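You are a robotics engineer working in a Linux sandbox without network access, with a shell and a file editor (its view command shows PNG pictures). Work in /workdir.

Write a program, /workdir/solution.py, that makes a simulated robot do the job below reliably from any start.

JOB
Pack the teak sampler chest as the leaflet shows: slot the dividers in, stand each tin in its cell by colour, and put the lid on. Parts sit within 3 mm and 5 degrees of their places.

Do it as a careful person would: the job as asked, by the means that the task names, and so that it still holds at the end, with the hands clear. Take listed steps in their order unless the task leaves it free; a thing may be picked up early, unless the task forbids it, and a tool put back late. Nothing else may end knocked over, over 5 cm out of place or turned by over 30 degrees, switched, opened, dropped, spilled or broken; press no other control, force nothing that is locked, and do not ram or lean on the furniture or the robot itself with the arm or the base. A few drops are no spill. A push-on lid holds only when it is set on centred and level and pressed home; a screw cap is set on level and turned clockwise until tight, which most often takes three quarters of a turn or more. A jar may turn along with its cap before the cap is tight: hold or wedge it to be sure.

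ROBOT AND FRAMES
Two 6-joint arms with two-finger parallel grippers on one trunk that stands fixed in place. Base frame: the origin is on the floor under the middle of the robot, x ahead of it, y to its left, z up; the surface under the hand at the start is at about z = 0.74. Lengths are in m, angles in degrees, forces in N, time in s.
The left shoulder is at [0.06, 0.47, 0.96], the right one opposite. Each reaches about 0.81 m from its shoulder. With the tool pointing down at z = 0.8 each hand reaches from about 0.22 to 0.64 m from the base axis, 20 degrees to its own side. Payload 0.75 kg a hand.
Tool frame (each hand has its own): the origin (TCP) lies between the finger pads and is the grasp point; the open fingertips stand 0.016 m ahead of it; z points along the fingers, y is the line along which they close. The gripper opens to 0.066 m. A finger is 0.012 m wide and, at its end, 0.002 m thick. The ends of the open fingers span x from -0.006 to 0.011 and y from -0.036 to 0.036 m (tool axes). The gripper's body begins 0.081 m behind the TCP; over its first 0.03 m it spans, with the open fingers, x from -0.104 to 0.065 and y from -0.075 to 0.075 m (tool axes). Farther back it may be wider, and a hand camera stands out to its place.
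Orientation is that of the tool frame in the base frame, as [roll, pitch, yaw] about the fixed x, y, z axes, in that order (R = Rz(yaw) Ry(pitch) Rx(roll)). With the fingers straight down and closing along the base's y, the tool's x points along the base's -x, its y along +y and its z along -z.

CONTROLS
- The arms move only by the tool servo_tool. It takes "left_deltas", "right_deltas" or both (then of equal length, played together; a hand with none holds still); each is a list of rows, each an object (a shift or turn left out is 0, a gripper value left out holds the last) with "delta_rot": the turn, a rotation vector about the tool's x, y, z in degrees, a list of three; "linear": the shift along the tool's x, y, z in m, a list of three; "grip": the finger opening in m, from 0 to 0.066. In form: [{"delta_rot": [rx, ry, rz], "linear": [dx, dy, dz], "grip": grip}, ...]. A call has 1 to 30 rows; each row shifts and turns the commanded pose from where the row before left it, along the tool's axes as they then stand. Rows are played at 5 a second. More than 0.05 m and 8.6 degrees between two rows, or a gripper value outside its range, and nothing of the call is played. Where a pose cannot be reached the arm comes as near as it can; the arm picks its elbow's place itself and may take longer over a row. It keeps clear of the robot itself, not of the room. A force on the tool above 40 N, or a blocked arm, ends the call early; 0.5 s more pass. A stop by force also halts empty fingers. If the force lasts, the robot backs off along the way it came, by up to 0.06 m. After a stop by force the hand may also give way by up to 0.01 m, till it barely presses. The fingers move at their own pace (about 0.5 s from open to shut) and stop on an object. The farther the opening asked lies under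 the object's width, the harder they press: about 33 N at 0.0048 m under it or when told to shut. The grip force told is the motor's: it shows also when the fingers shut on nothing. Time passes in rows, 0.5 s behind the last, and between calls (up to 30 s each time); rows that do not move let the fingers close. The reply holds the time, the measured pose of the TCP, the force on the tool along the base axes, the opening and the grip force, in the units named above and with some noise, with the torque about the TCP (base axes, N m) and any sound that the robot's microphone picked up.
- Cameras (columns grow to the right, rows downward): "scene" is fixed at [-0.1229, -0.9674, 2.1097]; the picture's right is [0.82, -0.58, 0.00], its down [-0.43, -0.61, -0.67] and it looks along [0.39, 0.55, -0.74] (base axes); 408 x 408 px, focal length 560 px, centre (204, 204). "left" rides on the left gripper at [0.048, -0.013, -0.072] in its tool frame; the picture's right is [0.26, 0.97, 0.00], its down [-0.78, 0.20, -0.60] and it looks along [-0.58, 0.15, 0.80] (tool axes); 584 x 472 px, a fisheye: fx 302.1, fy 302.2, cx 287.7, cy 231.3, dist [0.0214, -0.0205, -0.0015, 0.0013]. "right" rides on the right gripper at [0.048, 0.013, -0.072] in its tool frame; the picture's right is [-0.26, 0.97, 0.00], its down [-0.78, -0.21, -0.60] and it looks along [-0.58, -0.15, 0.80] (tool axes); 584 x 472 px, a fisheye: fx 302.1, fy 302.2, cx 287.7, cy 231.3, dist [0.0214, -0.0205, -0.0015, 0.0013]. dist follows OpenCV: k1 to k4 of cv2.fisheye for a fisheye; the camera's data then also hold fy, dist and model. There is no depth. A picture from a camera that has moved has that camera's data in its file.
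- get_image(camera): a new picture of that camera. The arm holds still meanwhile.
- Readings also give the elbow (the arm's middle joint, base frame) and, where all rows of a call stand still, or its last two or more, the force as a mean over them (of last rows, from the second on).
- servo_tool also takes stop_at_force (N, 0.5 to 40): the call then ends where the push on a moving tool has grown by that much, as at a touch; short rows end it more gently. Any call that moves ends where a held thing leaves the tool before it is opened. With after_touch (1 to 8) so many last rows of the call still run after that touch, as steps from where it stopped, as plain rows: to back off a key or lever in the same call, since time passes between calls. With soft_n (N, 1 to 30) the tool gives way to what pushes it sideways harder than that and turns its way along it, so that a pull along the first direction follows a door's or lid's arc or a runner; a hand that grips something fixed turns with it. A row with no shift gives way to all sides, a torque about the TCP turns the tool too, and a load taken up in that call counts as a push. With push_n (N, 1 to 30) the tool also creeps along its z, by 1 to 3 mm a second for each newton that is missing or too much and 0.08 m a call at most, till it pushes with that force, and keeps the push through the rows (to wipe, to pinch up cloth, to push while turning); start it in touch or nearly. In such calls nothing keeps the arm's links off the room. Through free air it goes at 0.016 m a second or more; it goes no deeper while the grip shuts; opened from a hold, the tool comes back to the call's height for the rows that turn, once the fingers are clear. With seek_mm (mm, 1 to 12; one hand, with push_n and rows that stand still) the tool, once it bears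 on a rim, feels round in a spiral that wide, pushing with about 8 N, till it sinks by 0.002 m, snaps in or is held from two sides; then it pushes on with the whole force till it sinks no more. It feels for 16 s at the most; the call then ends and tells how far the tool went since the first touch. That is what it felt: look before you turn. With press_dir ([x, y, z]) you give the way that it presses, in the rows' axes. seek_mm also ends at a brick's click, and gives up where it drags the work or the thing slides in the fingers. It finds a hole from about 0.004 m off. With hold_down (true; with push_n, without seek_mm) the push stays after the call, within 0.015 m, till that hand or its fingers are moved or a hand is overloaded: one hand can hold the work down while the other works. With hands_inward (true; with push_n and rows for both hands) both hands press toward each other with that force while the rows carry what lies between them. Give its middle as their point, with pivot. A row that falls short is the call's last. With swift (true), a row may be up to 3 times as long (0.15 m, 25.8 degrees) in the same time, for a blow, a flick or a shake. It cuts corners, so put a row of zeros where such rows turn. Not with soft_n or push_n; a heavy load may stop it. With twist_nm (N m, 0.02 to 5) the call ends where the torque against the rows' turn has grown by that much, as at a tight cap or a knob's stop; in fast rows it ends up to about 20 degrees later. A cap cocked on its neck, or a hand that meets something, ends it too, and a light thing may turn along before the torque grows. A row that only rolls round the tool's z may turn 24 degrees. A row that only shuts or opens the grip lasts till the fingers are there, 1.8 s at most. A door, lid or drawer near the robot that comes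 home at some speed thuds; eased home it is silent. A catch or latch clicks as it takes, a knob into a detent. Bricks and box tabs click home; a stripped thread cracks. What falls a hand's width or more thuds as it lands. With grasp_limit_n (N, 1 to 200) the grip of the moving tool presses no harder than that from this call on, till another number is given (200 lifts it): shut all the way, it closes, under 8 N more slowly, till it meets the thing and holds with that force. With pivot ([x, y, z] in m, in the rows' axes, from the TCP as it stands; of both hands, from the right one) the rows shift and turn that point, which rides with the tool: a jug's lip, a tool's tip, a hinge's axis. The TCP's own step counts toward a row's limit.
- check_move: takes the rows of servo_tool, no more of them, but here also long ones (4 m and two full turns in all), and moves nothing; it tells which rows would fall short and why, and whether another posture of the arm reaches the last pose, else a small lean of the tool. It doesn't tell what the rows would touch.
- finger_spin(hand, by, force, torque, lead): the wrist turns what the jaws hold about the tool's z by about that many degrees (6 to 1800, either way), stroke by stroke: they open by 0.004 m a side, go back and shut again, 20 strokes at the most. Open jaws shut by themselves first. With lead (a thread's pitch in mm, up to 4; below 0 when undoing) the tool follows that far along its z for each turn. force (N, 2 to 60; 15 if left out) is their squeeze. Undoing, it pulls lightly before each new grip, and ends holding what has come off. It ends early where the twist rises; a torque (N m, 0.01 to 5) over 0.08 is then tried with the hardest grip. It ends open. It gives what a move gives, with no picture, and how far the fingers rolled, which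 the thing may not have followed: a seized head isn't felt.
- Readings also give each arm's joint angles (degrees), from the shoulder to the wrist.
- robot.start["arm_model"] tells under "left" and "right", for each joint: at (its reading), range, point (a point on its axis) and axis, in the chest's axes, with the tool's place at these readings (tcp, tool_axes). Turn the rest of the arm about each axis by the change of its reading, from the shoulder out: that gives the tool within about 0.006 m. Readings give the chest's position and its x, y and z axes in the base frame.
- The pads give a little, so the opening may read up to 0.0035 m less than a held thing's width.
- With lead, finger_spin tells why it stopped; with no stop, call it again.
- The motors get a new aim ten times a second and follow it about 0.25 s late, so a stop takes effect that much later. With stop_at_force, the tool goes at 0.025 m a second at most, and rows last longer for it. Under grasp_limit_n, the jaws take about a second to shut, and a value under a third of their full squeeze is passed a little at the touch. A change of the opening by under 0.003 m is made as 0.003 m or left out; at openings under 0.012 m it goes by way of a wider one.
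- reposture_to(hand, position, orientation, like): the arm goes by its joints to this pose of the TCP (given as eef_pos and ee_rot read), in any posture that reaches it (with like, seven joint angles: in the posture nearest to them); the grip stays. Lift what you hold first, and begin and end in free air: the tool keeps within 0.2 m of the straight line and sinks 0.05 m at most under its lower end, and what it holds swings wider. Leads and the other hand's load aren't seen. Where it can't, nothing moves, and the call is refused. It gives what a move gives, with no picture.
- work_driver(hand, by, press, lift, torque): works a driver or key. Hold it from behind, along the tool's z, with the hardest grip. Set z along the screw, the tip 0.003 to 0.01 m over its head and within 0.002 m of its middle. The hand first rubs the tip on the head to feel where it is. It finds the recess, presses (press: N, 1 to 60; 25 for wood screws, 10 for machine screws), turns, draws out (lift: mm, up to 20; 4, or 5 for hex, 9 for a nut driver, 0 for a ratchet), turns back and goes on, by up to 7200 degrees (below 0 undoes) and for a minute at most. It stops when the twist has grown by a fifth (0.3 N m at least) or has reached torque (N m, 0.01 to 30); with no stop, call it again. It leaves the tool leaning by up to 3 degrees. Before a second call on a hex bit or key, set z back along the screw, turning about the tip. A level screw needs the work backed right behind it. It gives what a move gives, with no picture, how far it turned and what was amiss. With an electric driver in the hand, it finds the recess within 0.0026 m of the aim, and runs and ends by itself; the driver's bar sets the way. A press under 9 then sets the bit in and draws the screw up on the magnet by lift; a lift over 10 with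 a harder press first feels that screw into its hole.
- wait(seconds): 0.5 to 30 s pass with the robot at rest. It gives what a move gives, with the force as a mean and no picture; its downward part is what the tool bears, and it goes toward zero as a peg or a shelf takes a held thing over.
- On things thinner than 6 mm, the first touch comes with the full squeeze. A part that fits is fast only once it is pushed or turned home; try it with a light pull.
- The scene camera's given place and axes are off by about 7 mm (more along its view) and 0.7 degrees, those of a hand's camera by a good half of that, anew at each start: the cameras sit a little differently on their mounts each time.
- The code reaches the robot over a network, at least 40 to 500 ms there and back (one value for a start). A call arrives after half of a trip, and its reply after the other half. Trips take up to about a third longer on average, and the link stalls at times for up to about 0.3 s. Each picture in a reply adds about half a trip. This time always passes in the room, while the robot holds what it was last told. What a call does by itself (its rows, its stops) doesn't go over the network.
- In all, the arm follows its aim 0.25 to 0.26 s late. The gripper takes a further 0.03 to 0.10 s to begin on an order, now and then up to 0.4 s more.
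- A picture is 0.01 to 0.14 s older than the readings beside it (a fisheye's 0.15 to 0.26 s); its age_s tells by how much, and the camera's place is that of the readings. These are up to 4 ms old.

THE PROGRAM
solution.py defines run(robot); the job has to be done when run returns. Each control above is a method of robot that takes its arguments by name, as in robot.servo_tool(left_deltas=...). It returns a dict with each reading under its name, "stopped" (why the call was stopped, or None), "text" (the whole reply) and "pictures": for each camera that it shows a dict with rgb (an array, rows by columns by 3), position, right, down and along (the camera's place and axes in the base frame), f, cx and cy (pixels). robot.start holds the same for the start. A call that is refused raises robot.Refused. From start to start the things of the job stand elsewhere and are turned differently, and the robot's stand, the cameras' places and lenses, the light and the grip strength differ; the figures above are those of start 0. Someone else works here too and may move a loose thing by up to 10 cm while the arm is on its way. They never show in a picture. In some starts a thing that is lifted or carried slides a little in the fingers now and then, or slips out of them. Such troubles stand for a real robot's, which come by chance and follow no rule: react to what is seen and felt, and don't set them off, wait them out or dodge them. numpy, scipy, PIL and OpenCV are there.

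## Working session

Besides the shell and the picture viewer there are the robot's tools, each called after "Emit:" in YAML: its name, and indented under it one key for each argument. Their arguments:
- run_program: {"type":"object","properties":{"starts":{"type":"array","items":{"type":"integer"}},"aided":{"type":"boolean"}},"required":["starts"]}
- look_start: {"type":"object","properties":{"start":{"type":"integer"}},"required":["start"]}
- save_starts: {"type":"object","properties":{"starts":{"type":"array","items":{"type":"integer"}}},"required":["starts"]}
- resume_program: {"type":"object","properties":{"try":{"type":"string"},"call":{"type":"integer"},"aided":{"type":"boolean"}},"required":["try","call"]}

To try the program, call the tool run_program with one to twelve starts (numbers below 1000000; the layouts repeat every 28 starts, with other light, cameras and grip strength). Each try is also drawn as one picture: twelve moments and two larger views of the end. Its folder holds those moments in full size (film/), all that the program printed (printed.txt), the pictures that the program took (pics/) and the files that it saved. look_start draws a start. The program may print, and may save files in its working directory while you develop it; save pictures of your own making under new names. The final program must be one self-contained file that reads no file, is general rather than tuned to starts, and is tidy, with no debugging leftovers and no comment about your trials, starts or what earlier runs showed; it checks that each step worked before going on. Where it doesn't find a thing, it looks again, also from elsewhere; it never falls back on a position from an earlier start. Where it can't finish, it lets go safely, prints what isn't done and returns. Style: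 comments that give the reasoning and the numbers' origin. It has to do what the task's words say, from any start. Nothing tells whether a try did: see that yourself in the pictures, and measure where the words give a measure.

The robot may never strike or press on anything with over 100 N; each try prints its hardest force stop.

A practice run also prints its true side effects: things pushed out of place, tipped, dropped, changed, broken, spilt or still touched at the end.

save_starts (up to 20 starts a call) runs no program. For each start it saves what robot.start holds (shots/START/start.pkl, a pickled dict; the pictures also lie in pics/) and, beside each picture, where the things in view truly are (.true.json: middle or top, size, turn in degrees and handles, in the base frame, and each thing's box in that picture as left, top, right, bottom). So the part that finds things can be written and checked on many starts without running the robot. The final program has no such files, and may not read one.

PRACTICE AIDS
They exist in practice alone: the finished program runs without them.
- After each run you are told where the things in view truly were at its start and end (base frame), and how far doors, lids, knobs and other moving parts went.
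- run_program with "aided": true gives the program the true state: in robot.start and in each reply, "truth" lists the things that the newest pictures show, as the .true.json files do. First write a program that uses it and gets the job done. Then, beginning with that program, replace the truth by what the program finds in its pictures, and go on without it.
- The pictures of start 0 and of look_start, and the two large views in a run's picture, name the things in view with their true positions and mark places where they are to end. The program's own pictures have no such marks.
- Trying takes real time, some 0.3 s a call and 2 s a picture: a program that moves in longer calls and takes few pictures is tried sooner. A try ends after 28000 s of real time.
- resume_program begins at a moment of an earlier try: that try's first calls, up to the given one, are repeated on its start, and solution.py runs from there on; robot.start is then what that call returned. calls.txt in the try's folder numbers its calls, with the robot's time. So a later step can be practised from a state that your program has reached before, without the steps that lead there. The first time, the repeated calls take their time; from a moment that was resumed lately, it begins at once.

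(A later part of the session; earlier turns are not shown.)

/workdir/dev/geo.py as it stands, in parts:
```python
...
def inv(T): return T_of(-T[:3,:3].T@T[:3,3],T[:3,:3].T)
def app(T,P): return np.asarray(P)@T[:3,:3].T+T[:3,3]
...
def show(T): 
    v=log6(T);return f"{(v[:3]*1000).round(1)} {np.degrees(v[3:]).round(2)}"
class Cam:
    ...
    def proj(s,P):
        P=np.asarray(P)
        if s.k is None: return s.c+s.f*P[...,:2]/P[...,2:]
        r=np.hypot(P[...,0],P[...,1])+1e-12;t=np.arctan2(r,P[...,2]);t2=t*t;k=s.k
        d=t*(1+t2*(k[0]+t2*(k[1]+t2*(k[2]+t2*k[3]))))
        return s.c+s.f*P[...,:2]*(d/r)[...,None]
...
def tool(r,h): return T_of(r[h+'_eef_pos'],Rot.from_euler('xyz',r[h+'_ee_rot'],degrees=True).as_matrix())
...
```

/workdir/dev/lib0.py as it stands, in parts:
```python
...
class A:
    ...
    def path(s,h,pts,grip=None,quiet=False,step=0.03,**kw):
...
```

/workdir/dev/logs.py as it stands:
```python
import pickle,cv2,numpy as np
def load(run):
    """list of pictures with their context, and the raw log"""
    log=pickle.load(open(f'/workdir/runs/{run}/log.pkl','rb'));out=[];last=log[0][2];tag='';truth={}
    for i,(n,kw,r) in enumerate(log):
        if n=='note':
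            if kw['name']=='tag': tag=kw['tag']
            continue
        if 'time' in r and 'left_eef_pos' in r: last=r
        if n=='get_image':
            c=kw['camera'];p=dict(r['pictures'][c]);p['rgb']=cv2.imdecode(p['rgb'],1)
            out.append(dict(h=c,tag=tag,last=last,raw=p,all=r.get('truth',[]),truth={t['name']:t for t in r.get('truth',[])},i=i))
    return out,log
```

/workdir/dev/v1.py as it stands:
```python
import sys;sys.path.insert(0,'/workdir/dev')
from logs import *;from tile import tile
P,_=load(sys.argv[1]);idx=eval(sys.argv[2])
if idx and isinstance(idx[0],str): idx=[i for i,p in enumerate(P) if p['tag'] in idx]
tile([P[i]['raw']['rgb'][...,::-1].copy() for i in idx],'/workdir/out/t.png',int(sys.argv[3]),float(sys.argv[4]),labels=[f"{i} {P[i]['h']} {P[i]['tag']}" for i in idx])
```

```bash
cd /workdir; cat dev/cal1.py dev/cal2.py dev/col.py; python3 dev/v1.py 007_start0 "['chest']" 5 0.68; cat shots/0/*/*.true.json 2>/dev/null | head -5; ls shots/0 shots/0/*
```

```text
import sys;sys.path.insert(0,'/workdir/dev')
from geo import *
from tile import tile
def chest(g):
    L,W,H=0.091,0.064,0.048
    sh,lo_x,lo_y,in_x,in_y,fl,gw,gx,gd=[g[k] for k in 'sh lx ly ix iy fl gw gx gd'.split()]
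    boxes=[((-L,-W,0),(L,W,fl))]
    E=[]
    def rect(x,y,z,k):
        c=[(-x,-y,z),(x,-y,z),(x,y,z),(-x,y,z)]
        for i in range(4):E.append((c[i],c[(i+1)%4],k))
    rect(L,W,0,'bot');rect(L,W,sh,'sh');rect(lo_x,lo_y,H,'lip');rect(in_x,in_y,fl,'floor')
    for sx in(-1,1):
        for sy in(-1,1):E.append(((sx*L,sy*W,0),(sx*L,sy*W,sh),'corner'))
    def B(x0,x1,y0,y1,z0,z1): boxes.append(((min(x0,x1),min(y0,y1),z0),(max(x0,x1),max(y0,y1),z1)))
    for s in(-1,1):
        B(s*(in_x+gd),s*L,-W,W,0,sh);B(-L,L,s*(in_y+gd),s*W,0,sh)
        B(s*(in_x+gd),s*lo_x,-lo_y,lo_y,0,H);B(-lo_x,lo_x,s*(in_y+gd),s*lo_y,0,H)
        for a,b in((-in_y,-gw/2),(gw/2,in_y)):
            B(s*in_x,s*(in_x+gd+.001),a,b,0,H);E.append(((s*in_x,a,H),(s*in_x,b,H),'in'))
        for a,b in((-in_x,-gx-gw/2),(-gx+gw/2,gx-gw/2),(gx+gw/2,in_x)):
            B(a,b,s*in_y,s*(in_y+gd+.001),0,H);E.append(((a,s*in_y,H),(b,s*in_y,H),'in'))
        for t in(-1,1):
            E.append(((s*in_x,t*gw/2,fl+.003),(s*in_x,t*gw/2,H-.002),'groove'))
            for u in(-1,1):E.append(((u*gx+t*gw/2,s*in_y,fl+.003),(u*gx+t*gw/2,s*in_y,H-.002),'groove'))
    rect(in_x+gd,in_y+gd,H,'seam')
    return E,boxes
G=dict(sh=.040,lx=.0855,ly=.0585,ix=.079,iy=.052,fl=.008,gw=.006,gx=.027,gd=.004)
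def samples(E,n=None,step=0.003):
    P=[];D=[];K=[];N=[]
    for i,(a,b,k) in enumerate(E):
        a=np.array(a);b=np.array(b);m=n[i] if n else max(2,int(np.linalg.norm(b-a)/step));N.append(m)
        t=(np.arange(m)+.5)/m;P.append(a+t[:,None]*(b-a));D.append(np.tile((b-a)/np.linalg.norm(b-a),(m,1)));K+=[k]*m
    return np.vstack(P),np.vstack(D),np.array(K),N
def draw(cam,Tco,E,boxes,sc=2):
    P,D,K,_=samples(E,step=0.002);vis=~hidden(inv(Tco)[:3,3],P,boxes)
    im=cv2.resize((255*(cam.rgb[...,::-1]/255.)**.75).astype('u1'),None,fx=sc,fy=sc,interpolation=cv2.INTER_CUBIC)
    for u in cam.proj(app(Tco,P[vis])): 
        x,y=np.round((u+.5)*sc-.5).astype(int)
        if 0<=x<im.shape[1] and 0<=y<im.shape[0]: im[y,x]=(255,255,0)
    return im[::-1,::-1]
def teak(rgb):
    f=cv2.GaussianBlur(rgb.astype('f4'),(0,0),0.8)+4
    return np.log(f[...,0]/f[...,1]),np.log(f.sum(2)/3)
if __name__=='__main__':
    PP=pics('005_start1');ims=[]
    for i in (8,9,13,15):
        p=PP[i];t=p['truth']['teak chest'];Tw=T_of([*t['centre'][:2],.74],Rz(t['yaw']))
        ims.append(draw(p['cam'],inv(p['cam'].T)@Tw,*chest(G),sc=1))
    ims.append(cv2.applyColorMap((teak(PP[9]['cam'].rgb)[0]*400).clip(0,255).astype('u1')[::-1,::-1],cv2.COLORMAP_JET))
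    ims.append(cv2.applyColorMap((teak(PP[13]['cam'].rgb)[0]*400).clip(0,255).astype('u1')[::-1,::-1],cv2.COLORMAP_JET))
    tile(ims,'/workdir/out/t.png',3,1,flip=False)
import sys;sys.path.insert(0,'/workdir/dev')
from cal1 import *
def prof(img,uv,n,s,along=(-1.5,0,1.5)):
    t=np.stack([-n[:,1],n[:,0]],1);acc=0
    for a in along:
        q=(uv+a*t)[:,None]+s[None,:,None]*n[:,None]
        acc=acc+cv2.remap(img,q[...,0].astype('f4'),q[...,1].astype('f4'),cv2.INTER_CUBIC,borderMode=cv2.BORDER_REPLICATE)
    return acc/len(along)
def corr(cam,T,g,rng,kinds):
    E,boxes=chest(g);P,D,K,N=samples(E);o=inv(T)[:3,3]
    rgb=cam.rgb.astype('f4');rg,lum=teak(cam.rgb);gray=rgb.mean(2)
    uv=cam.proj(app(T,P));d=cam.proj(app(T,P+1e-4*D))-uv;d/=np.linalg.norm(d,axis=1,keepdims=True);n=np.stack([d[:,1],-d[:,0]],1)
    ok=~hidden(o,P,boxes)&(uv>4).all(1)&(uv<[580,468]).all(1)
    def hit(u):
        r=cam.ray(u)@T[:3,:3];return hidden(o,o+r*1.0,boxes,0)
    a,b=hit(uv+1.0*n),hit(uv-1.0*n);sil=a!=b;n[a&sil]*=-1
    s=np.arange(-rng-3,rng+3.01,.5)
    pr=prof(rg,uv,n,s);pl=prof(gray,uv,n,s);pL=np.log(pl.clip(0)+4)
    res=np.zeros(len(P));w=np.zeros(len(P))
    gr=ndi.gaussian_filter1d(pl,1.2,axis=1,order=1)
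    for i in np.where(ok)[0]:
        if sil[i]:
            sc=np.minimum(pr[i,:-12]-.28,.28-pr[i,12:]).clip(0,.05)*(pL[i,12:]>np.log(70))*gr[i,6:-6]
            j=sc.argmax()+6
            if sc.max()<0.02: continue
            e=gr[i]
        elif K[i] in kinds:
            if pr[i].min()<.25: continue
            e=np.abs(gr[i]);j=e[6:-6].argmax()+6
            if e[j]/pl[i,j]<0.035 or j in(6,len(s)-7): continue
        else: continue
        den=e[j-1]-2*e[j]+e[j+1]
        res[i]=s[j]+(np.clip(.25*(e[j-1]-e[j+1])/den,-.5,.5) if den<0 else 0);w[i]=1
    m=w>0
    return dict(m=m,q=(uv+res[:,None]*n)[m],n=n[m],N=N,K=K[m],sil=sil[m])
def resid(cam,T,g,c):
    P=samples(chest(g)[0],c['N'])[0][c['m']]
    return ((cam.proj(app(T,P))-c['q'])*c['n']).sum(1)
PP=pics('005_start1');use=[7,8,9,10,11,12,13,14,15,16,17];Ts={}
for i in use:
    p=PP[i];t=p['truth']['teak chest'];Tw=T_of([*t['centre'][:2],.74],Rz(t['yaw']));Tw=T_of(Tw[:3,3]+[0,0.002,-0.005],Rot.from_rotvec(np.radians([-.6,-1.9,6.7])).as_matrix()@Tw[:3,:3]);T=inv(p['cam'].T)@Tw
    for rng in (20,12,8,6,3):
        c=corr(p['cam'],T,G,rng,())
        T=T@exp6(least_squares(lambda v:np.r_[resid(p['cam'],T@exp6(v),G,c),v*[100,100,100,100,100,100]],np.zeros(6),loss='cauchy',f_scale=rng/4).x)
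    Ts[i]=T
g=dict(G);keys=['sh','lx','ly','ix','iy','fl','gw','gx']
for rng in (5,4,3,2.5,2,2):
    C={i:corr(PP[i]['cam'],Ts[i],g,rng,('in','groove','floor')) for i in use}
    def f(x):
        gg=dict(g,**dict(zip(keys,x[:len(keys)])))
        return np.concatenate([resid(PP[i]['cam'],Ts[i]@exp6(x[len(keys)+6*k:len(keys)+6*k+6]),gg,C[i]) for k,i in enumerate(use)])
    r=least_squares(f,np.r_[[g[k] for k in keys],np.zeros(6*len(use))],loss='cauchy',f_scale=.5,x_scale=1e-3,max_nfev=12)
    g.update(zip(keys,r.x))
    for k,i in enumerate(use):Ts[i]=Ts[i]@exp6(r.x[len(keys)+6*k:len(keys)+6*k+6])
    print({k:round(float(v)*1000,2) for k,v in g.items()},np.median(abs(r.fun)),len(r.fun))
for i in use:
    p=PP[i];t=p['truth']['teak chest'];Tw=T_of([*t['centre'][:2],.74],Rz(t['yaw']))
    W=p['cam'].T@Ts[i]
    print(i,p['last']['right_joint angles'],'chest by reading',((W[:3,3]-Tw[:3,3])*1000).round(1),np.degrees(Rot.from_matrix(W[:3,:3]@Tw[:3,:3].T).as_rotvec()).round(2),'cam err',(((Tw@inv(Ts[i]))[:3,3]-p['cam'].T[:3,3])*1000).round(1))
pickle.dump((g,Ts),open('/workdir/out/cal2.pkl','wb'))
tile([draw(PP[i]['cam'],Ts[i],*chest(g),sc=2)[250:,200:1100] for i in (10,11,14,16)],'/workdir/out/t.png',2,1,flip=False)
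import sys;sys.path.insert(0,'/workdir/dev')
from logs import *;from tile import tile
def feat(rgb):
    f=cv2.GaussianBlur(rgb.astype('f4'),(0,0),1.0)+3
    return np.log(f[...,0]/f[...,1]),np.log(f[...,1]/f[...,2]),np.log(f.mean(2))
ims=[];lab=[]
for s in (0,2,6,9,13,20):
    P,_=load(f'007_start{s}')
    for h in ('left','right','scene'):
        acc=np.zeros((200,280,3));cnt=np.zeros((200,280));modes=[]
        for p in P:
            if p['h']!=h or p['tag']=='fingers' : continue
            rgb=p['raw']['rgb'];a,b,l=feat(rgb);m=(l>np.log(45))
            x=((a[m]+.3)*200).astype(int).clip(0,279);y=((b[m]+.2)*200).astype(int).clip(0,199)
            np.add.at(cnt,(y,x),1);np.add.at(acc,(y,x),rgb[m])
            m=(l>np.log(90))&(a+b>.15)&(a<.3)
            H,e1,e2=np.histogram2d(a[m],b[m],bins=40,range=[[-.1,.3],[.05,.45]]);H=cv2.GaussianBlur(H,(0,0),1);i,j=np.unravel_index(H.argmax(),H.shape)
            mm=m&(abs(a-e1[i])<.02)&(abs(b-e2[j])<.02);modes.append((e1[i],e2[j],np.exp(np.median(l[mm]))))
        modes=np.array(modes);print(s,h,np.percentile(modes,[5,50,95],axis=0).T.round(2).tolist())
        if h!='scene':
            im=(acc/(cnt[...,None]+1e-9));im=im/(im.max(2,keepdims=True)+1e-9)*255*(np.log1p(cnt)/np.log1p(cnt.max()))[...,None]**1.5
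            im=im.astype('u1')[...,::-1].copy();im[40]=80;im[:,60]=80;im[140]=50;im[:,160]=50;ims.append(im);lab.append(f'{s} {h}')
tile(ims,'/workdir/out/t.png',4,1.4,flip=False,labels=lab)
{"time_s": 0.0, "things": [{"name": "teak chest", "centre": [0.548, -0.022, 0.764], "size": [0.182, 0.128, 0.048], "yaw": 7.0, "tilt": 0, "foot_top_z": [0.74, 0.788], "box": [115, 134, 223, 271]}, {"name": "long divider", "centre": [0.587, 0.192, 0.76], "size": [0.164, 0.004, 0.032], "yaw": 1.0, "tilt": 0, "foot_top_z": [0.744, 0.776], "box": [296, 211, 331, 300]}, {"name": "short divider", "centre": [0.586, 0.232, 0.76], "size": [0.11, 0.004, 0.032], "yaw": 1.0, "tilt": 0, "foot_top_z": [0.744, 0.776], "box": [322, 231, 352, 295]}, {"name": "short divider", "centre": [0.588, 0.152, 0.76], "size": [0.11, 0.004, 0.032], "yaw": 1.0, "tilt": 0, "foot_top_z": [0.744, 0.776], "box": [276, 221, 297, 286]}, {"name": "ginger tin", "centre": [0.592, -0.311, 0.773], "size": [0.045, 0.045, 0.058], "yaw": -50.0, "tilt": 0, "foot_top_z": [0.744, 0.802], "box": [10, 179, 39, 197]}, {"name": "smoked tin", "centre": [0.52, -0.397, 0.773], "size": [0.045, 0.045, 0.058], "yaw": -84.0, "tilt": 0, "foot_top_z": [0.744, 0.802], "box": [-34, 135, 4, 181]}, {"name": "rosella tin", "centre": [0.584, -0.233, 0.773], "size": [0.045, 0.045, 0.058], "yaw": -67.0, "tilt": 0, "foot_top_z": [0.744, 0.802]}, {"name": "oolong tin", "centre": [0.512, -0.319, 0.773], "size": [0.045, 0.045, 0.058], "yaw": -101.0, "tilt": 0, "foot_top_z": [0.744, 0.802], "box": [-12, 135, 31, 183]}, {"name": "jasmine tin", "centre": [0.6, -0.388, 0.773], "size": [0.045, 0.045, 0.058], "yaw": -33.0, "tilt": 0, "foot_top_z": [0.744, 0.802], "box": [-10, 176, 14, 198]}, {"name": "pandan tin", "centre": [0.504, -0.242, 0.773], "size": [0.045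, 0.045, 0.058], "yaw": -118.0, "tilt": 0, "foot_top_z": [0.744, 0.802], "box": [17, 135, 64, 185]}, {"name": "teak lid", "centre": [0.584, 0.333, 0.775], "size": [0.182, 0.128, 0.062], "yaw": 1.0, "tilt": 0, "foot_top_z": [0.744, 0.806], "box": [336, 226, 448, 322]}, {"name": "tin tray", "centre": [0.552, -0.315, 0.746], "size": [0.25, 0.18, 0.013], "yaw": -84.0, "tilt": 0, "foot_top_z": [0.74, 0.753], "box": [-34, 88, 92, 200]}, {"name": "woodwork tray", "centre": [0.586, 0.267, 0.747], "size": [0.29, 0.215, 0.014], "yaw": -89.0, "tilt": 0, "foot_top_z": [0.74, 0.754], "box": [256, 187, 456, 305]}]}{"time_s": 0.0, "things": [{"name": "teak chest", "centre": [0.548, -0.022, 0.764], "size": [0.182, 0.128, 0.048], "yaw": 7.0, "tilt": 0, "foot_top_z": [0.74, 0.788], "box": [397, 107, 500, 172]}, {"name": "long divider", "centre": [0.587, 0.192, 0.76], "size": [0.164, 0.004, 0.032], "yaw": 1.0, "tilt": 0, "foot_top_z": [0.744, 0.776], "box": [545, 139, 571, 183]}, {"name": "short divider", "centre": [0.586, 0.232, 0.76], "size": [0.11, 0.004, 0.032], "yaw": 1.0, "tilt": 0, "foot_top_z": [0.744, 0.776], "box": [561, 151, 581, 178]}, {"name": "short divider", "centre": [0.588, 0.152, 0.76], "size": [0.11, 0.004, 0.032], "yaw": 1.0, "tilt": 0, "foot_top_z": [0.744, 0.776], "box": [533, 159, 551, 185]}, {"name": "ginger tin", "centre": [0.592, -0.311, 0.773], "size": [0.045, 0.045, 0.058], "yaw": -50.0, "tilt": 0, "foot_top_z": [0.744, 0.802], "box": [257, 241, 289, 287]}, {"name": "smoked tin", "centre": [0.52, -0.397, 0.773], "size": [0.045, 0.045, 0.058], "yaw": -84.0, "tilt": 0, "foot_top_z": [0.744, 0.802], "box": [192, 215, 221, 263]}, {"name": "rosella tin", "centre": [0.584, -0.233, 0.773], "size": [0.045, 0.045, 0.058], "yaw": -67.0, "tilt": 0, "foot_top_z": [0.744, 0.802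], "box": [306, 225, 340, 273]}, {"name": "oolong tin", "centre": [0.512, -0.319, 0.773], "size": [0.045, 0.045, 0.058], "yaw": -101.0, "tilt": 0, "foot_top_z": [0.744, 0.802], "box": [230, 198, 268, 247]}, {"name": "jasmine tin", "centre": [0.6, -0.388, 0.773], "size": [0.045, 0.045, 0.058], "yaw": -33.0, "tilt": 0, "foot_top_z": [0.744, 0.802], "box": [211, 255, 245, 300]}, {"name": "pandan tin", "centre": [0.504, -0.242, 0.773], "size": [0.045, 0.045, 0.058], "yaw": -118.0, "tilt": 0, "foot_top_z": [0.744, 0.802], "box": [285, 179, 321, 230]}, {"name": "teak lid", "centre": [0.584, 0.333, 0.775], "size": [0.182, 0.128, 0.062], "yaw": 1.0, "tilt": 0, "foot_top_z": [0.744, 0.806], "box": [566, 102, 627, 199]}, {"name": "tin tray", "centre": [0.552, -0.315, 0.746], "size": [0.25, 0.18, 0.013], "yaw": -84.0, "tilt": 0, "foot_top_z": [0.74, 0.753], "box": [193, 155, 357, 288]}, {"name": "woodwork tray", "centre": [0.586, 0.267, 0.747], "size": [0.29, 0.215, 0.014], "yaw": -89.0, "tilt": 0, "foot_top_z": [0.74, 0.754], "box": [504, 69, 627, 198]}]}{"time_s": 0.0, "things": [{"name": "teak chest", "centre": [0.548, -0.022, 0.764], "size": [0.182, 0.128, 0.048], "yaw": 7.0, "tilt": 0, "foot_top_z": [0.74, 0.788], "box": [180, 186, 244, 245]}, {"name": "long divider", "centre": [0.587, 0.192, 0.76], "size": [0.164, 0.004, 0.032], "yaw": 1.0, "tilt": 0, "foot_top_z": [0.744, 0.776]}, {"name": "short divider", "centre": [0.586, 0.232, 0.76], "size": [0.11, 0.004, 0.032], "yaw": 1.0, "tilt": 0, "foot_top_z": [0.744, 0.776], "box": [163, 158, 182, 175]}, {"name": "short divider", "centre": [0.588, 0.152, 0.76], "size": [0.11, 0.004, 0.032], "yaw": 1.0, "tilt": 0, "foot_top_z": [0.744, 0.776]}, {"name": "ginger tin", "centre": [0.592, -0.311, 0.773], "size": [0.045, 0.045, 0.058],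 "yaw": -50.0, "tilt": 0, "foot_top_z": [0.744, 0.802], "box": [271, 254, 288, 278]}, {"name": "smoked tin", "centre": [0.52, -0.397, 0.773], "size": [0.045, 0.045, 0.058], "yaw": -84.0, "tilt": 0, "foot_top_z": [0.744, 0.802], "box": [271, 286, 289, 311]}, {"name": "rosella tin", "centre": [0.584, -0.233, 0.773], "size": [0.045, 0.045, 0.058], "yaw": -67.0, "tilt": 0, "foot_top_z": [0.744, 0.802], "box": [252, 238, 268, 261]}, {"name": "oolong tin", "centre": [0.512, -0.319, 0.773], "size": [0.045, 0.045, 0.058], "yaw": -101.0, "tilt": 0, "foot_top_z": [0.744, 0.802], "box": [251, 269, 268, 293]}, {"name": "jasmine tin", "centre": [0.6, -0.388, 0.773], "size": [0.045, 0.045, 0.058], "yaw": -33.0, "tilt": 0, "foot_top_z": [0.744, 0.802], "box": [290, 271, 308, 295]}, {"name": "pandan tin", "centre": [0.504, -0.242, 0.773], "size": [0.045, 0.045, 0.058], "yaw": -118.0, "tilt": 0, "foot_top_z": [0.744, 0.802], "box": [233, 253, 249, 276]}, {"name": "teak lid", "centre": [0.584, 0.333, 0.775], "size": [0.182, 0.128, 0.062], "yaw": 1.0, "tilt": 0, "foot_top_z": [0.744, 0.806], "box": [129, 125, 192, 173]}, {"name": "tin tray", "centre": [0.552, -0.315, 0.746], "size": [0.25, 0.18, 0.013], "yaw": -84.0, "tilt": 0, "foot_top_z": [0.74, 0.753], "box": [219, 242, 320, 324]}, {"name": "woodwork tray", "centre": [0.586, 0.267, 0.747], "size": [0.29, 0.215, 0.014], "yaw": -89.0, "tilt": 0, "foot_top_z": [0.74, 0.754], "box": [132, 145, 215, 197]}]}shots/0/start.pkl

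shots/0:
pics
start.pkl

shots/0/pics:
000_left.json
000_left.png
000_left.true.json
000_right.json
000_right.png
000_right.true.json
000_scene.json
000_scene.png
000_scene.true.json
```

View /workdir/out/t.png

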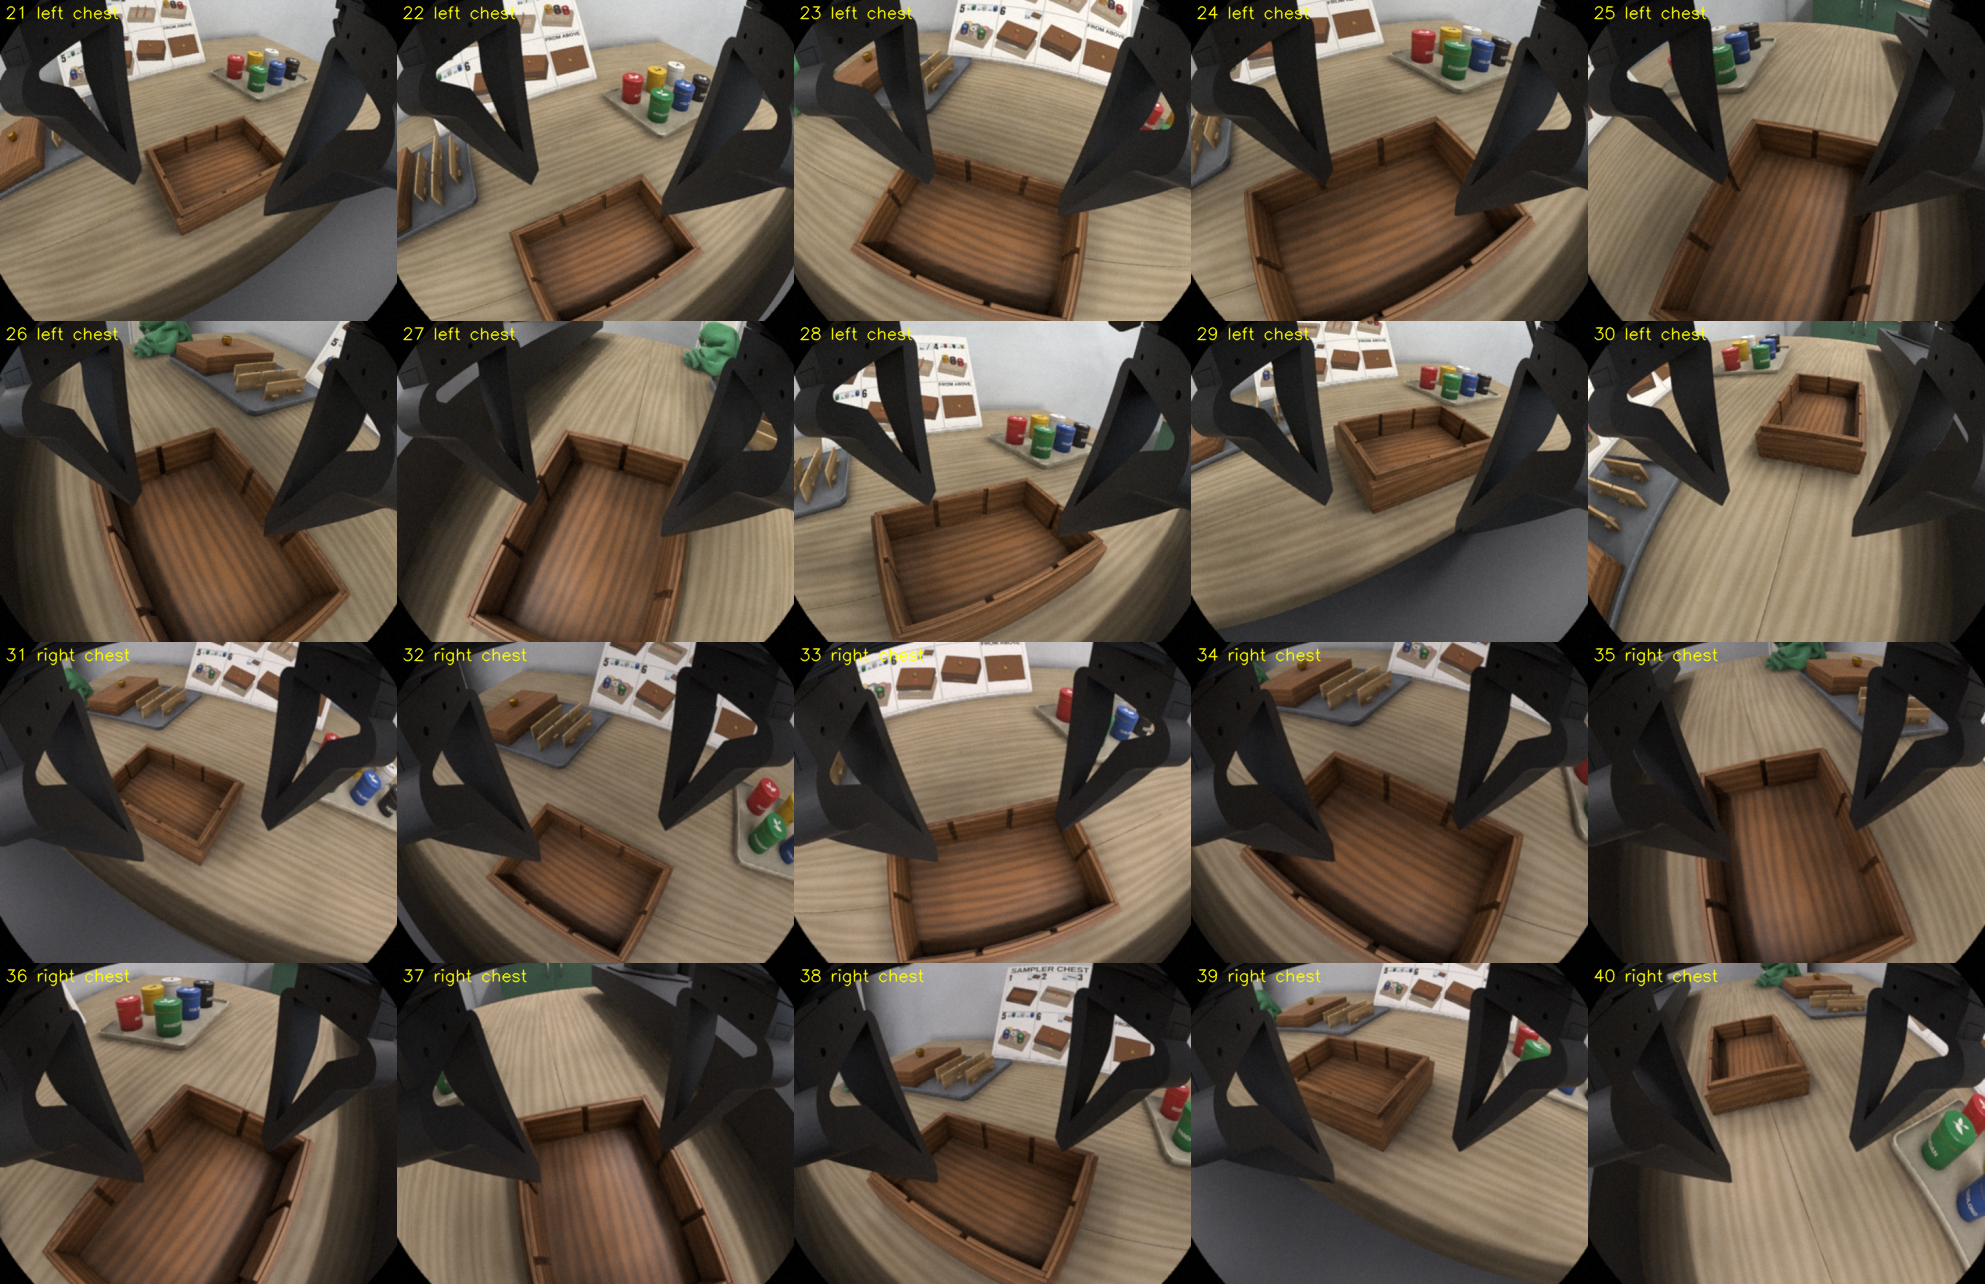

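```bash
cd /workdir; python3 -c "
import sys;sys.path.insert(0,'dev')
from logs import *
P,_=load('007_start0');print([(i,p['h'][0],p['tag']) for i,p in enumerate(P) if i>40 or i<21])"; python3 dev/v1.py 007_start0 "[43,44,47,48,49,51,52,54,57,58,61,62]" 4 0.85
```

```text
[(0, 's', 'scene'), (1, 'l', 'far'), (2, 'r', 'far'), (3, 'l', 'fingers'), (4, 'l', 'fingers'), (5, 'l', 'fingers'), (6, 'l', 'fingers'), (7, 'l', 'fingers'), (8, 'l', 'fingers'), (9, 'r', 'fingers'), (10, 'r', 'fingers'), (11, 'r', 'fingers'), (12, 'r', 'fingers'), (13, 'r', 'fingers'), (14, 'r', 'fingers'), (15, 'r', 'chest_far'), (16, 'r', 'chest_far'), (17, 'r', 'chest_held'), (18, 'r', 'chest_held'), (19, 'r', 'chest_held'), (20, 's', 'scene'), (41, 'r', 'tins'), (42, 'r', 'tins'), (43, 'r', 'tins'), (44, 'r', 'tins'), (45, 'r', 'tins'), (46, 'l', 'divs'), (47, 'l', 'divs'), (48, 'l', 'divs'), (49, 'l', 'divs'), (50, 'l', 'div_held'), (51, 'l', 'div_held'), (52, 'l', 'div_over'), (53, 'r', 'div_obs'), (54, 'r', 'div_obs'), (55, 's', 'scene'), (56, 'l', 'lid'), (57, 'l', 'lid'), (58, 'l', 'lid'), (59, 'l', 'lid'), (60, 'l', 'lid_held'), (61, 'l', 'lid_over'), (62, 'r', 'lid_obs')]
```

View /workdir/out/t.png

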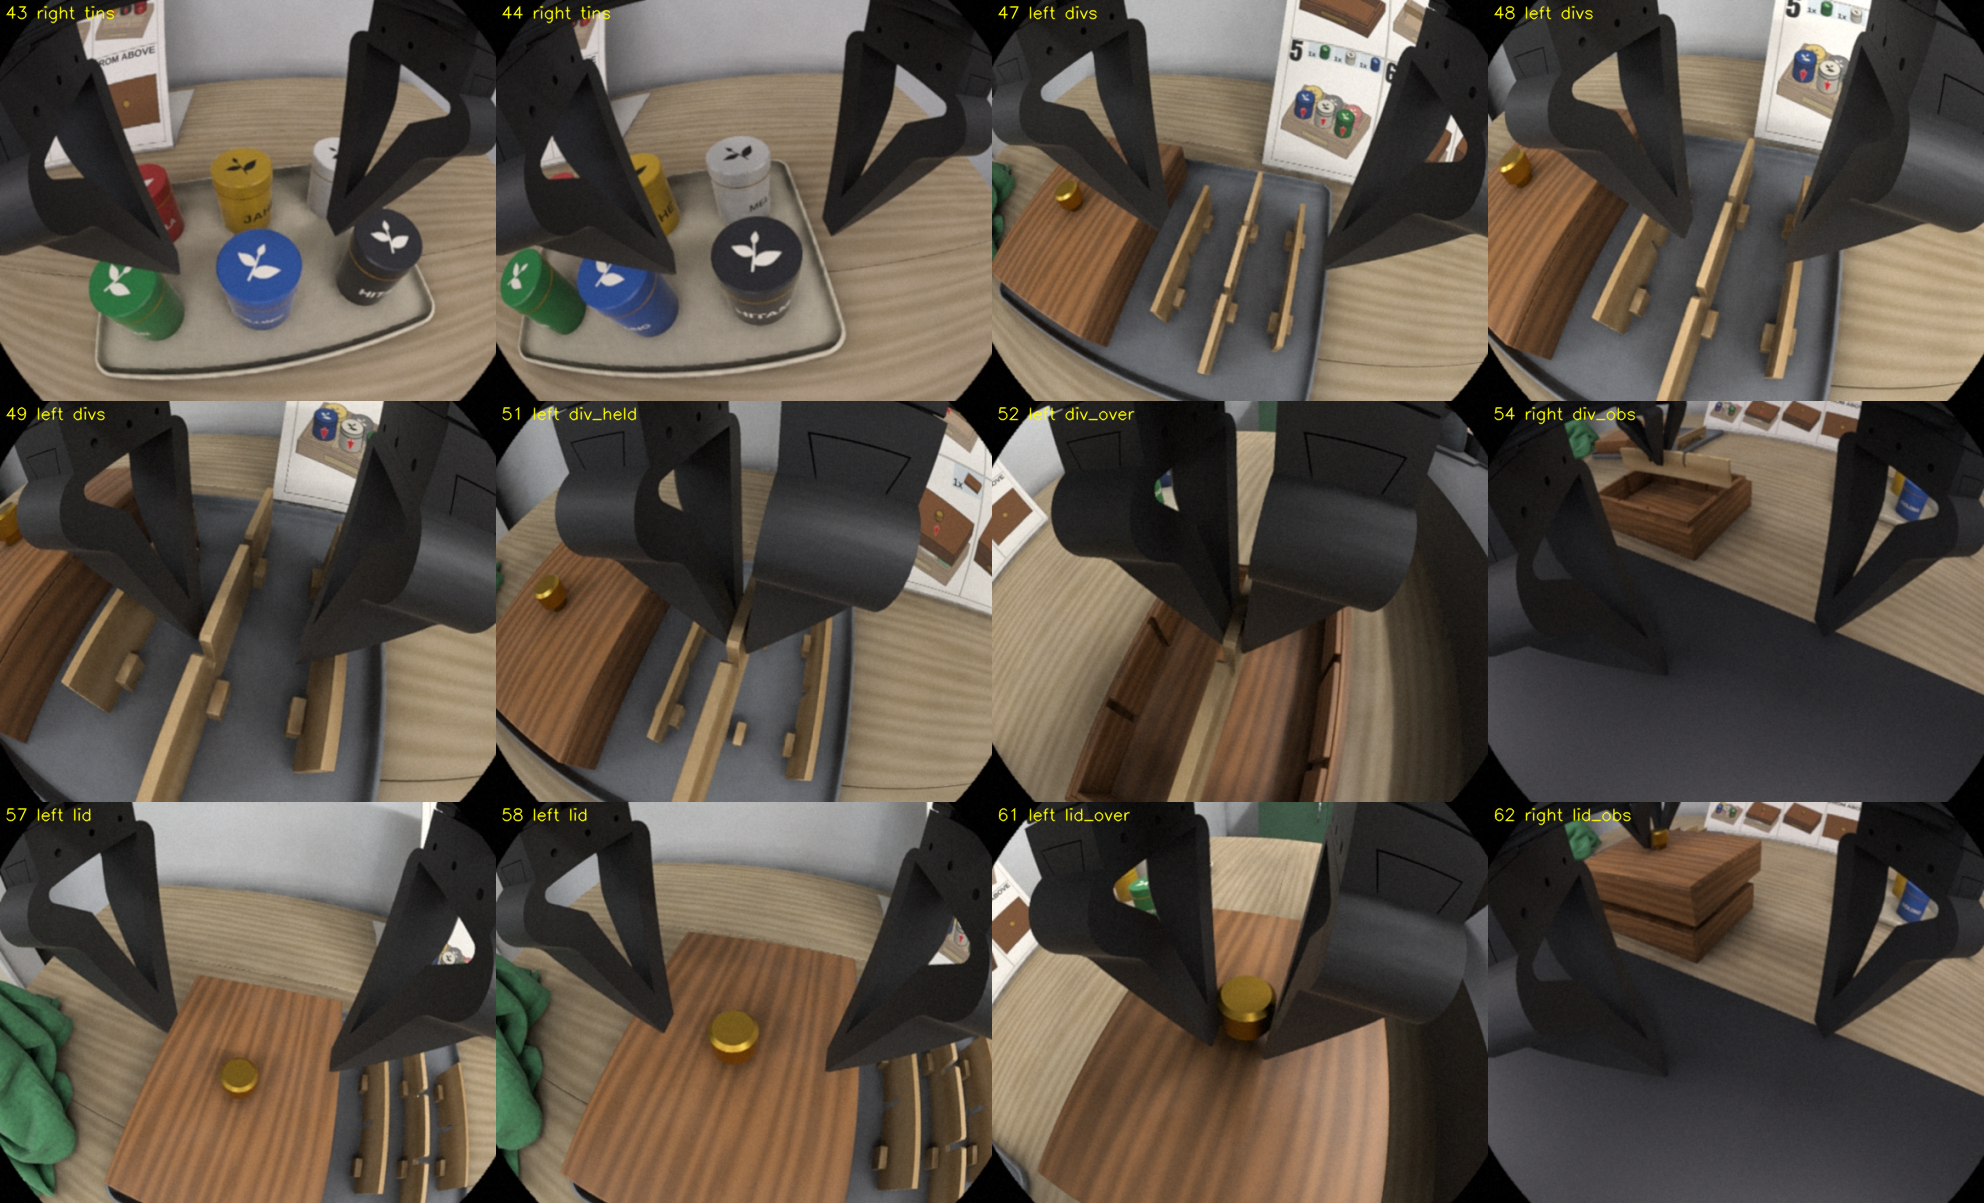

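```bash
cd /workdir; cat > dev/fing0.py <<'E'
import sys;sys.path.insert(0,'/workdir/dev')
from logs import *;from tile import tile
P,_=load('007_start6');ims=[]
for i in (3,6):
    im=P[i]['raw']['rgb'][::-1,::-1,::-1].astype('f4');im=cv2.GaussianBlur(im,(0,0),.7)
    im=(255*np.clip(im/110,0,1)**.8).astype('u1')[:360];im=cv2.resize(im,None,fx=1.7,fy=1.7,interpolation=cv2.INTER_CUBIC)
    for x in range(0,584,50): cv2.putText(im,str(x),(int(x*1.7),606),0,.4,(0,0,255));cv2.line(im,(int(x*1.7),590),(int(x*1.7),612),(0,0,255))
    for y in range(0,360,50): cv2.putText(im,str(y),(0,int(y*1.7)),0,.4,(0,0,255));cv2.line(im,(0,int(y*1.7)),(20,int(y*1.7)),(0,0,255))
    ims.append(im);print(P[i]['last']['left_grip_width'])
cv2.imwrite('out/t.png',np.hstack(ims))
E
python3 dev/fing0.py
```

```text
0.0659
0.02
```

View /workdir/out/t.png

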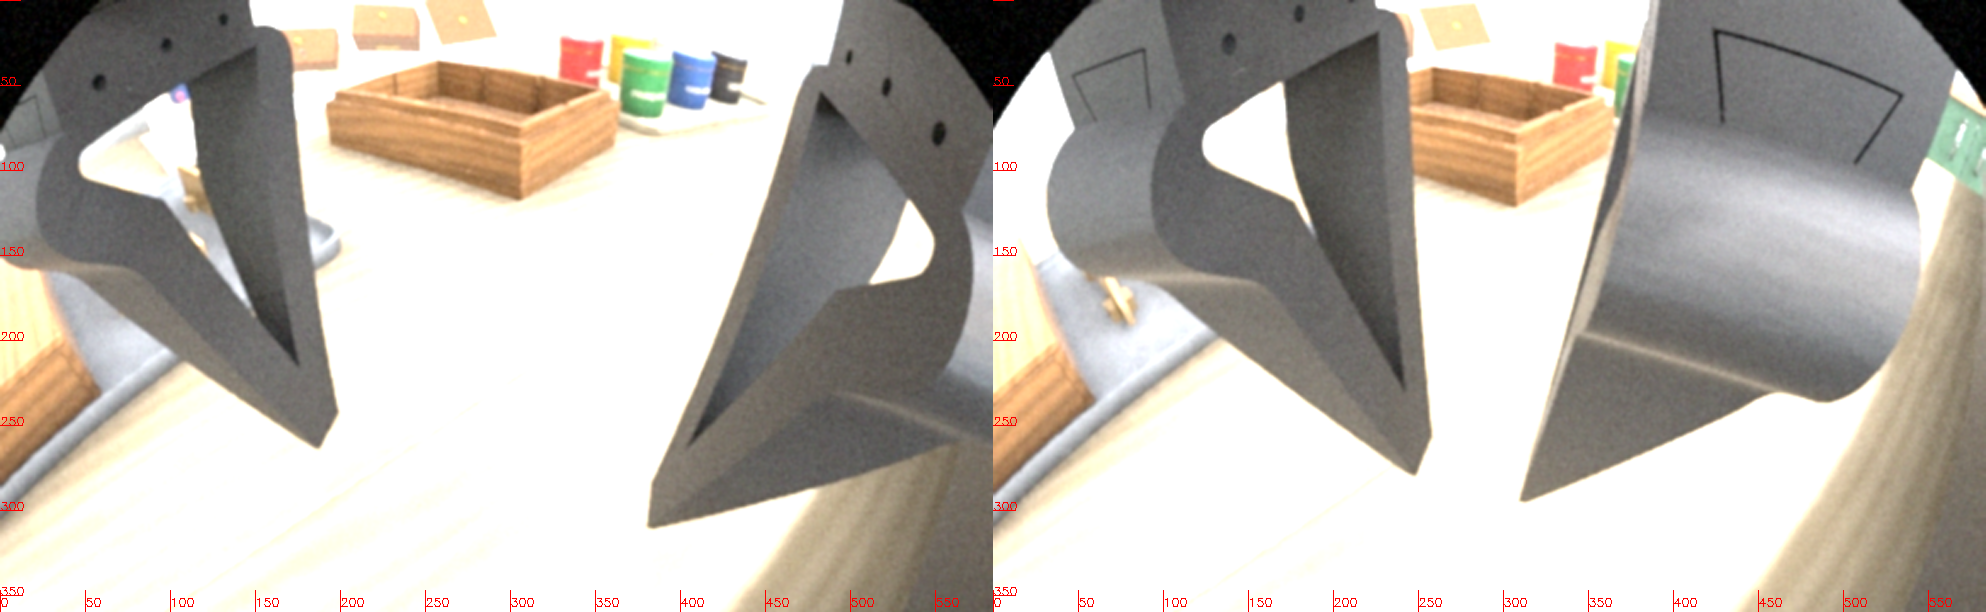

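```bash
cd /workdir; cat > dev/fing1.py <<'E'
import sys;sys.path.insert(0,'/workdir/dev')
from logs import *;from geo import *
np.set_printoptions(suppress=True,precision=1)
P,_=load('007_start6')
def tri(obs):
    def f(x):
        out=[]
        for i,sg,u in obs:
            p=P[i];c=Cam(p['raw']);M=inv(c.T)@tool(p['last'],'left');w=p['last']['left_grip_width']
            out+=list(c.proj(app(M,[x[0],sg*(x[1]+w/2),x[2]]))-[583-u[0],471-u[1]])
        return out
    r=least_squares(f,[0,0,0.]);return r.x*1000,np.array(r.fun)
print('tip near',tri([(3,1,(187,262)),(6,1,(248,278))]),tri([(3,-1,(381,309)),(6,-1,(311,293))]))
print('tip far',tri([(3,1,(198,241)),(6,1,(257,255)),(3,-1,(384,283))]))
print('inner base far',tri([(3,1,(170,25)),(6,1,(243,12)),(3,-1,(478,40))]))
print('outer near',tri([(3,1,(35,158)),(6,1,(90,165))]),tri([(3,-1,(565,258)),(6,-1,(458,231))]))
print('outer far',tri([(3,1,(78,159)),(6,1,(157,167))]),tri([(3,-1,(490,231)),(6,-1,(345,195))]))
print('neck far',tri([(3,1,(38,78)),(6,1,(112,68)),(3,-1,(567,125))]))
print('neck near',tri([(6,1,(48,75)),(6,-1,(541,110))]))
print('bulge near',tri([(6,1,(33,125)),(6,-1,(543,170))]))
print('bulge far',tri([(3,1,(22,125)),(6,1,(93,120)),(3,-1,(571,170))]))
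p=P[3];print(show(inv(tool(p['last'],'left'))@Cam(p['raw']).T))
for s in (0,2,6,9,13,20):
    P,_=load(f'007_start{s}')
    for i in (3,9,30,40):
        p=P[i];print(s,p['h'],show(inv(tool(p['last'],p['h']))@Cam(p['raw']).T),p['raw']['f'],p['raw']['cx'],p['raw']['dist'],p['raw']['age_s']) if i<10 or s==0 else 0
E
python3 dev/fing1.py
```

```text
tip near (array([ 6.6,  3.7, 11.4]), array([-0. ,  0.2,  0. , -0.2])) (array([ 5. , -3.4, 14.8]), array([-0.1,  0.5,  0.1, -0.5]))
tip far (array([ 5.8, -3.9, -2.3]), array([  1.2,   0.3, -11.4,  -2.6, -10.3,  -2.2]))
inner base far (array([-14.3,   1.8, -60.5]), array([  2.7,   6.2, -14.7,   2.1, -10.3, -10.1]))
outer near (array([ 20.6,  23.3, -43.6]), array([ 0.1, -1.1, -0.1,  0.9])) (array([ 17. ,  19.7, -40.1]), array([ 0.4, -1.2, -0.3,  1.1]))
outer far (array([ 17.6,   9.5, -41.9]), array([-0. ,  0.1,  0. , -0.1])) (array([ 16.9,   1.7, -41.8]), array([-0.2,  0.7,  0.1, -0.6]))
neck far (array([ 23.8,   0.8, -63.8]), array([  4.3,  -3. , -23. ,  11.4, -16. , -13.7]))
neck near (array([ 24.5,  17.3, -64.3]), array([ 0.6,  2.1,  0.6, -1.2]))
bulge near (array([ 29.3,  17.1, -60.9]), array([ 1.6, 11.4,  2.5, -6.4]))
bulge far (array([ 30.2,  -1.5, -61.7]), array([  7.2,   8.3, -23.5,  16. , -11.2, -24.4]))
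[ 48.2 -12.5 -72.5] [-31.1 -24.   72.4]
0 left [ 47.8 -13.  -72.2] [-31.1 -24.1  72.3] 302.1 287.7 [ 0. -0. -0.  0.] 0.197
0 right [ 48.3  13.8 -72.6] [-25.6 -33.3 100.8] 302.1 287.7 [ 0. -0. -0.  0.] 0.222
0 left [ 47.9 -12.9 -72.2] [-31.3 -24.1  72.4] 302.1 287.7 [ 0. -0. -0.  0.] 0.178
0 right [ 47.9  13.3 -72.7] [-25.6 -33.2 100.8] 302.1 287.7 [ 0. -0. -0.  0.] 0.246
2 left [ 48.4 -12.6 -72.2] [-31.2 -24.   72.4] 302.1 287.7 [ 0. -0. -0.  0.] 0.241
2 right [ 49.2  12.2 -72.5] [-25.7 -33.4 100.8] 302.1 287.7 [ 0. -0. -0.  0.] 0.184
6 left [ 48.2 -12.5 -72.5] [-31.1 -24.   72.4] 302.1 287.7 [ 0. -0. -0.  0.] 0.183
6 right [ 48.8  13.2 -72.4] [-25.6 -33.2 100.8] 302.1 287.7 [ 0. -0. -0.  0.] 0.179
9 left [ 48.2 -13.  -72.2] [-31.2 -24.   72.4] 302.1 287.7 [ 0. -0. -0.  0.] 0.195
9 right [ 49.   13.7 -71.6] [-25.7 -33.5 100.7] 302.1 287.7 [ 0. -0. -0.  0.] 0.186
13 left [ 48.5 -12.9 -72. ] [-31.1 -23.9  72.5] 302.1 287.7 [ 0. -0. -0.  0.] 0.195
13 right [ 47.1  12.8 -72.4] [-25.7 -33.3 100.8] 302.1 287.7 [ 0. -0. -0.  0.] 0.163
20 left [ 48.1 -12.7 -72. ] [-31.1 -23.9  72.4] 302.1 287.7 [ 0. -0. -0.  0.] 0.169
20 right [ 48.6  13.4 -72.7] [-25.8 -33.4 100.8] 302.1 287.7 [ 0. -0. -0.  0.] 0.231
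```

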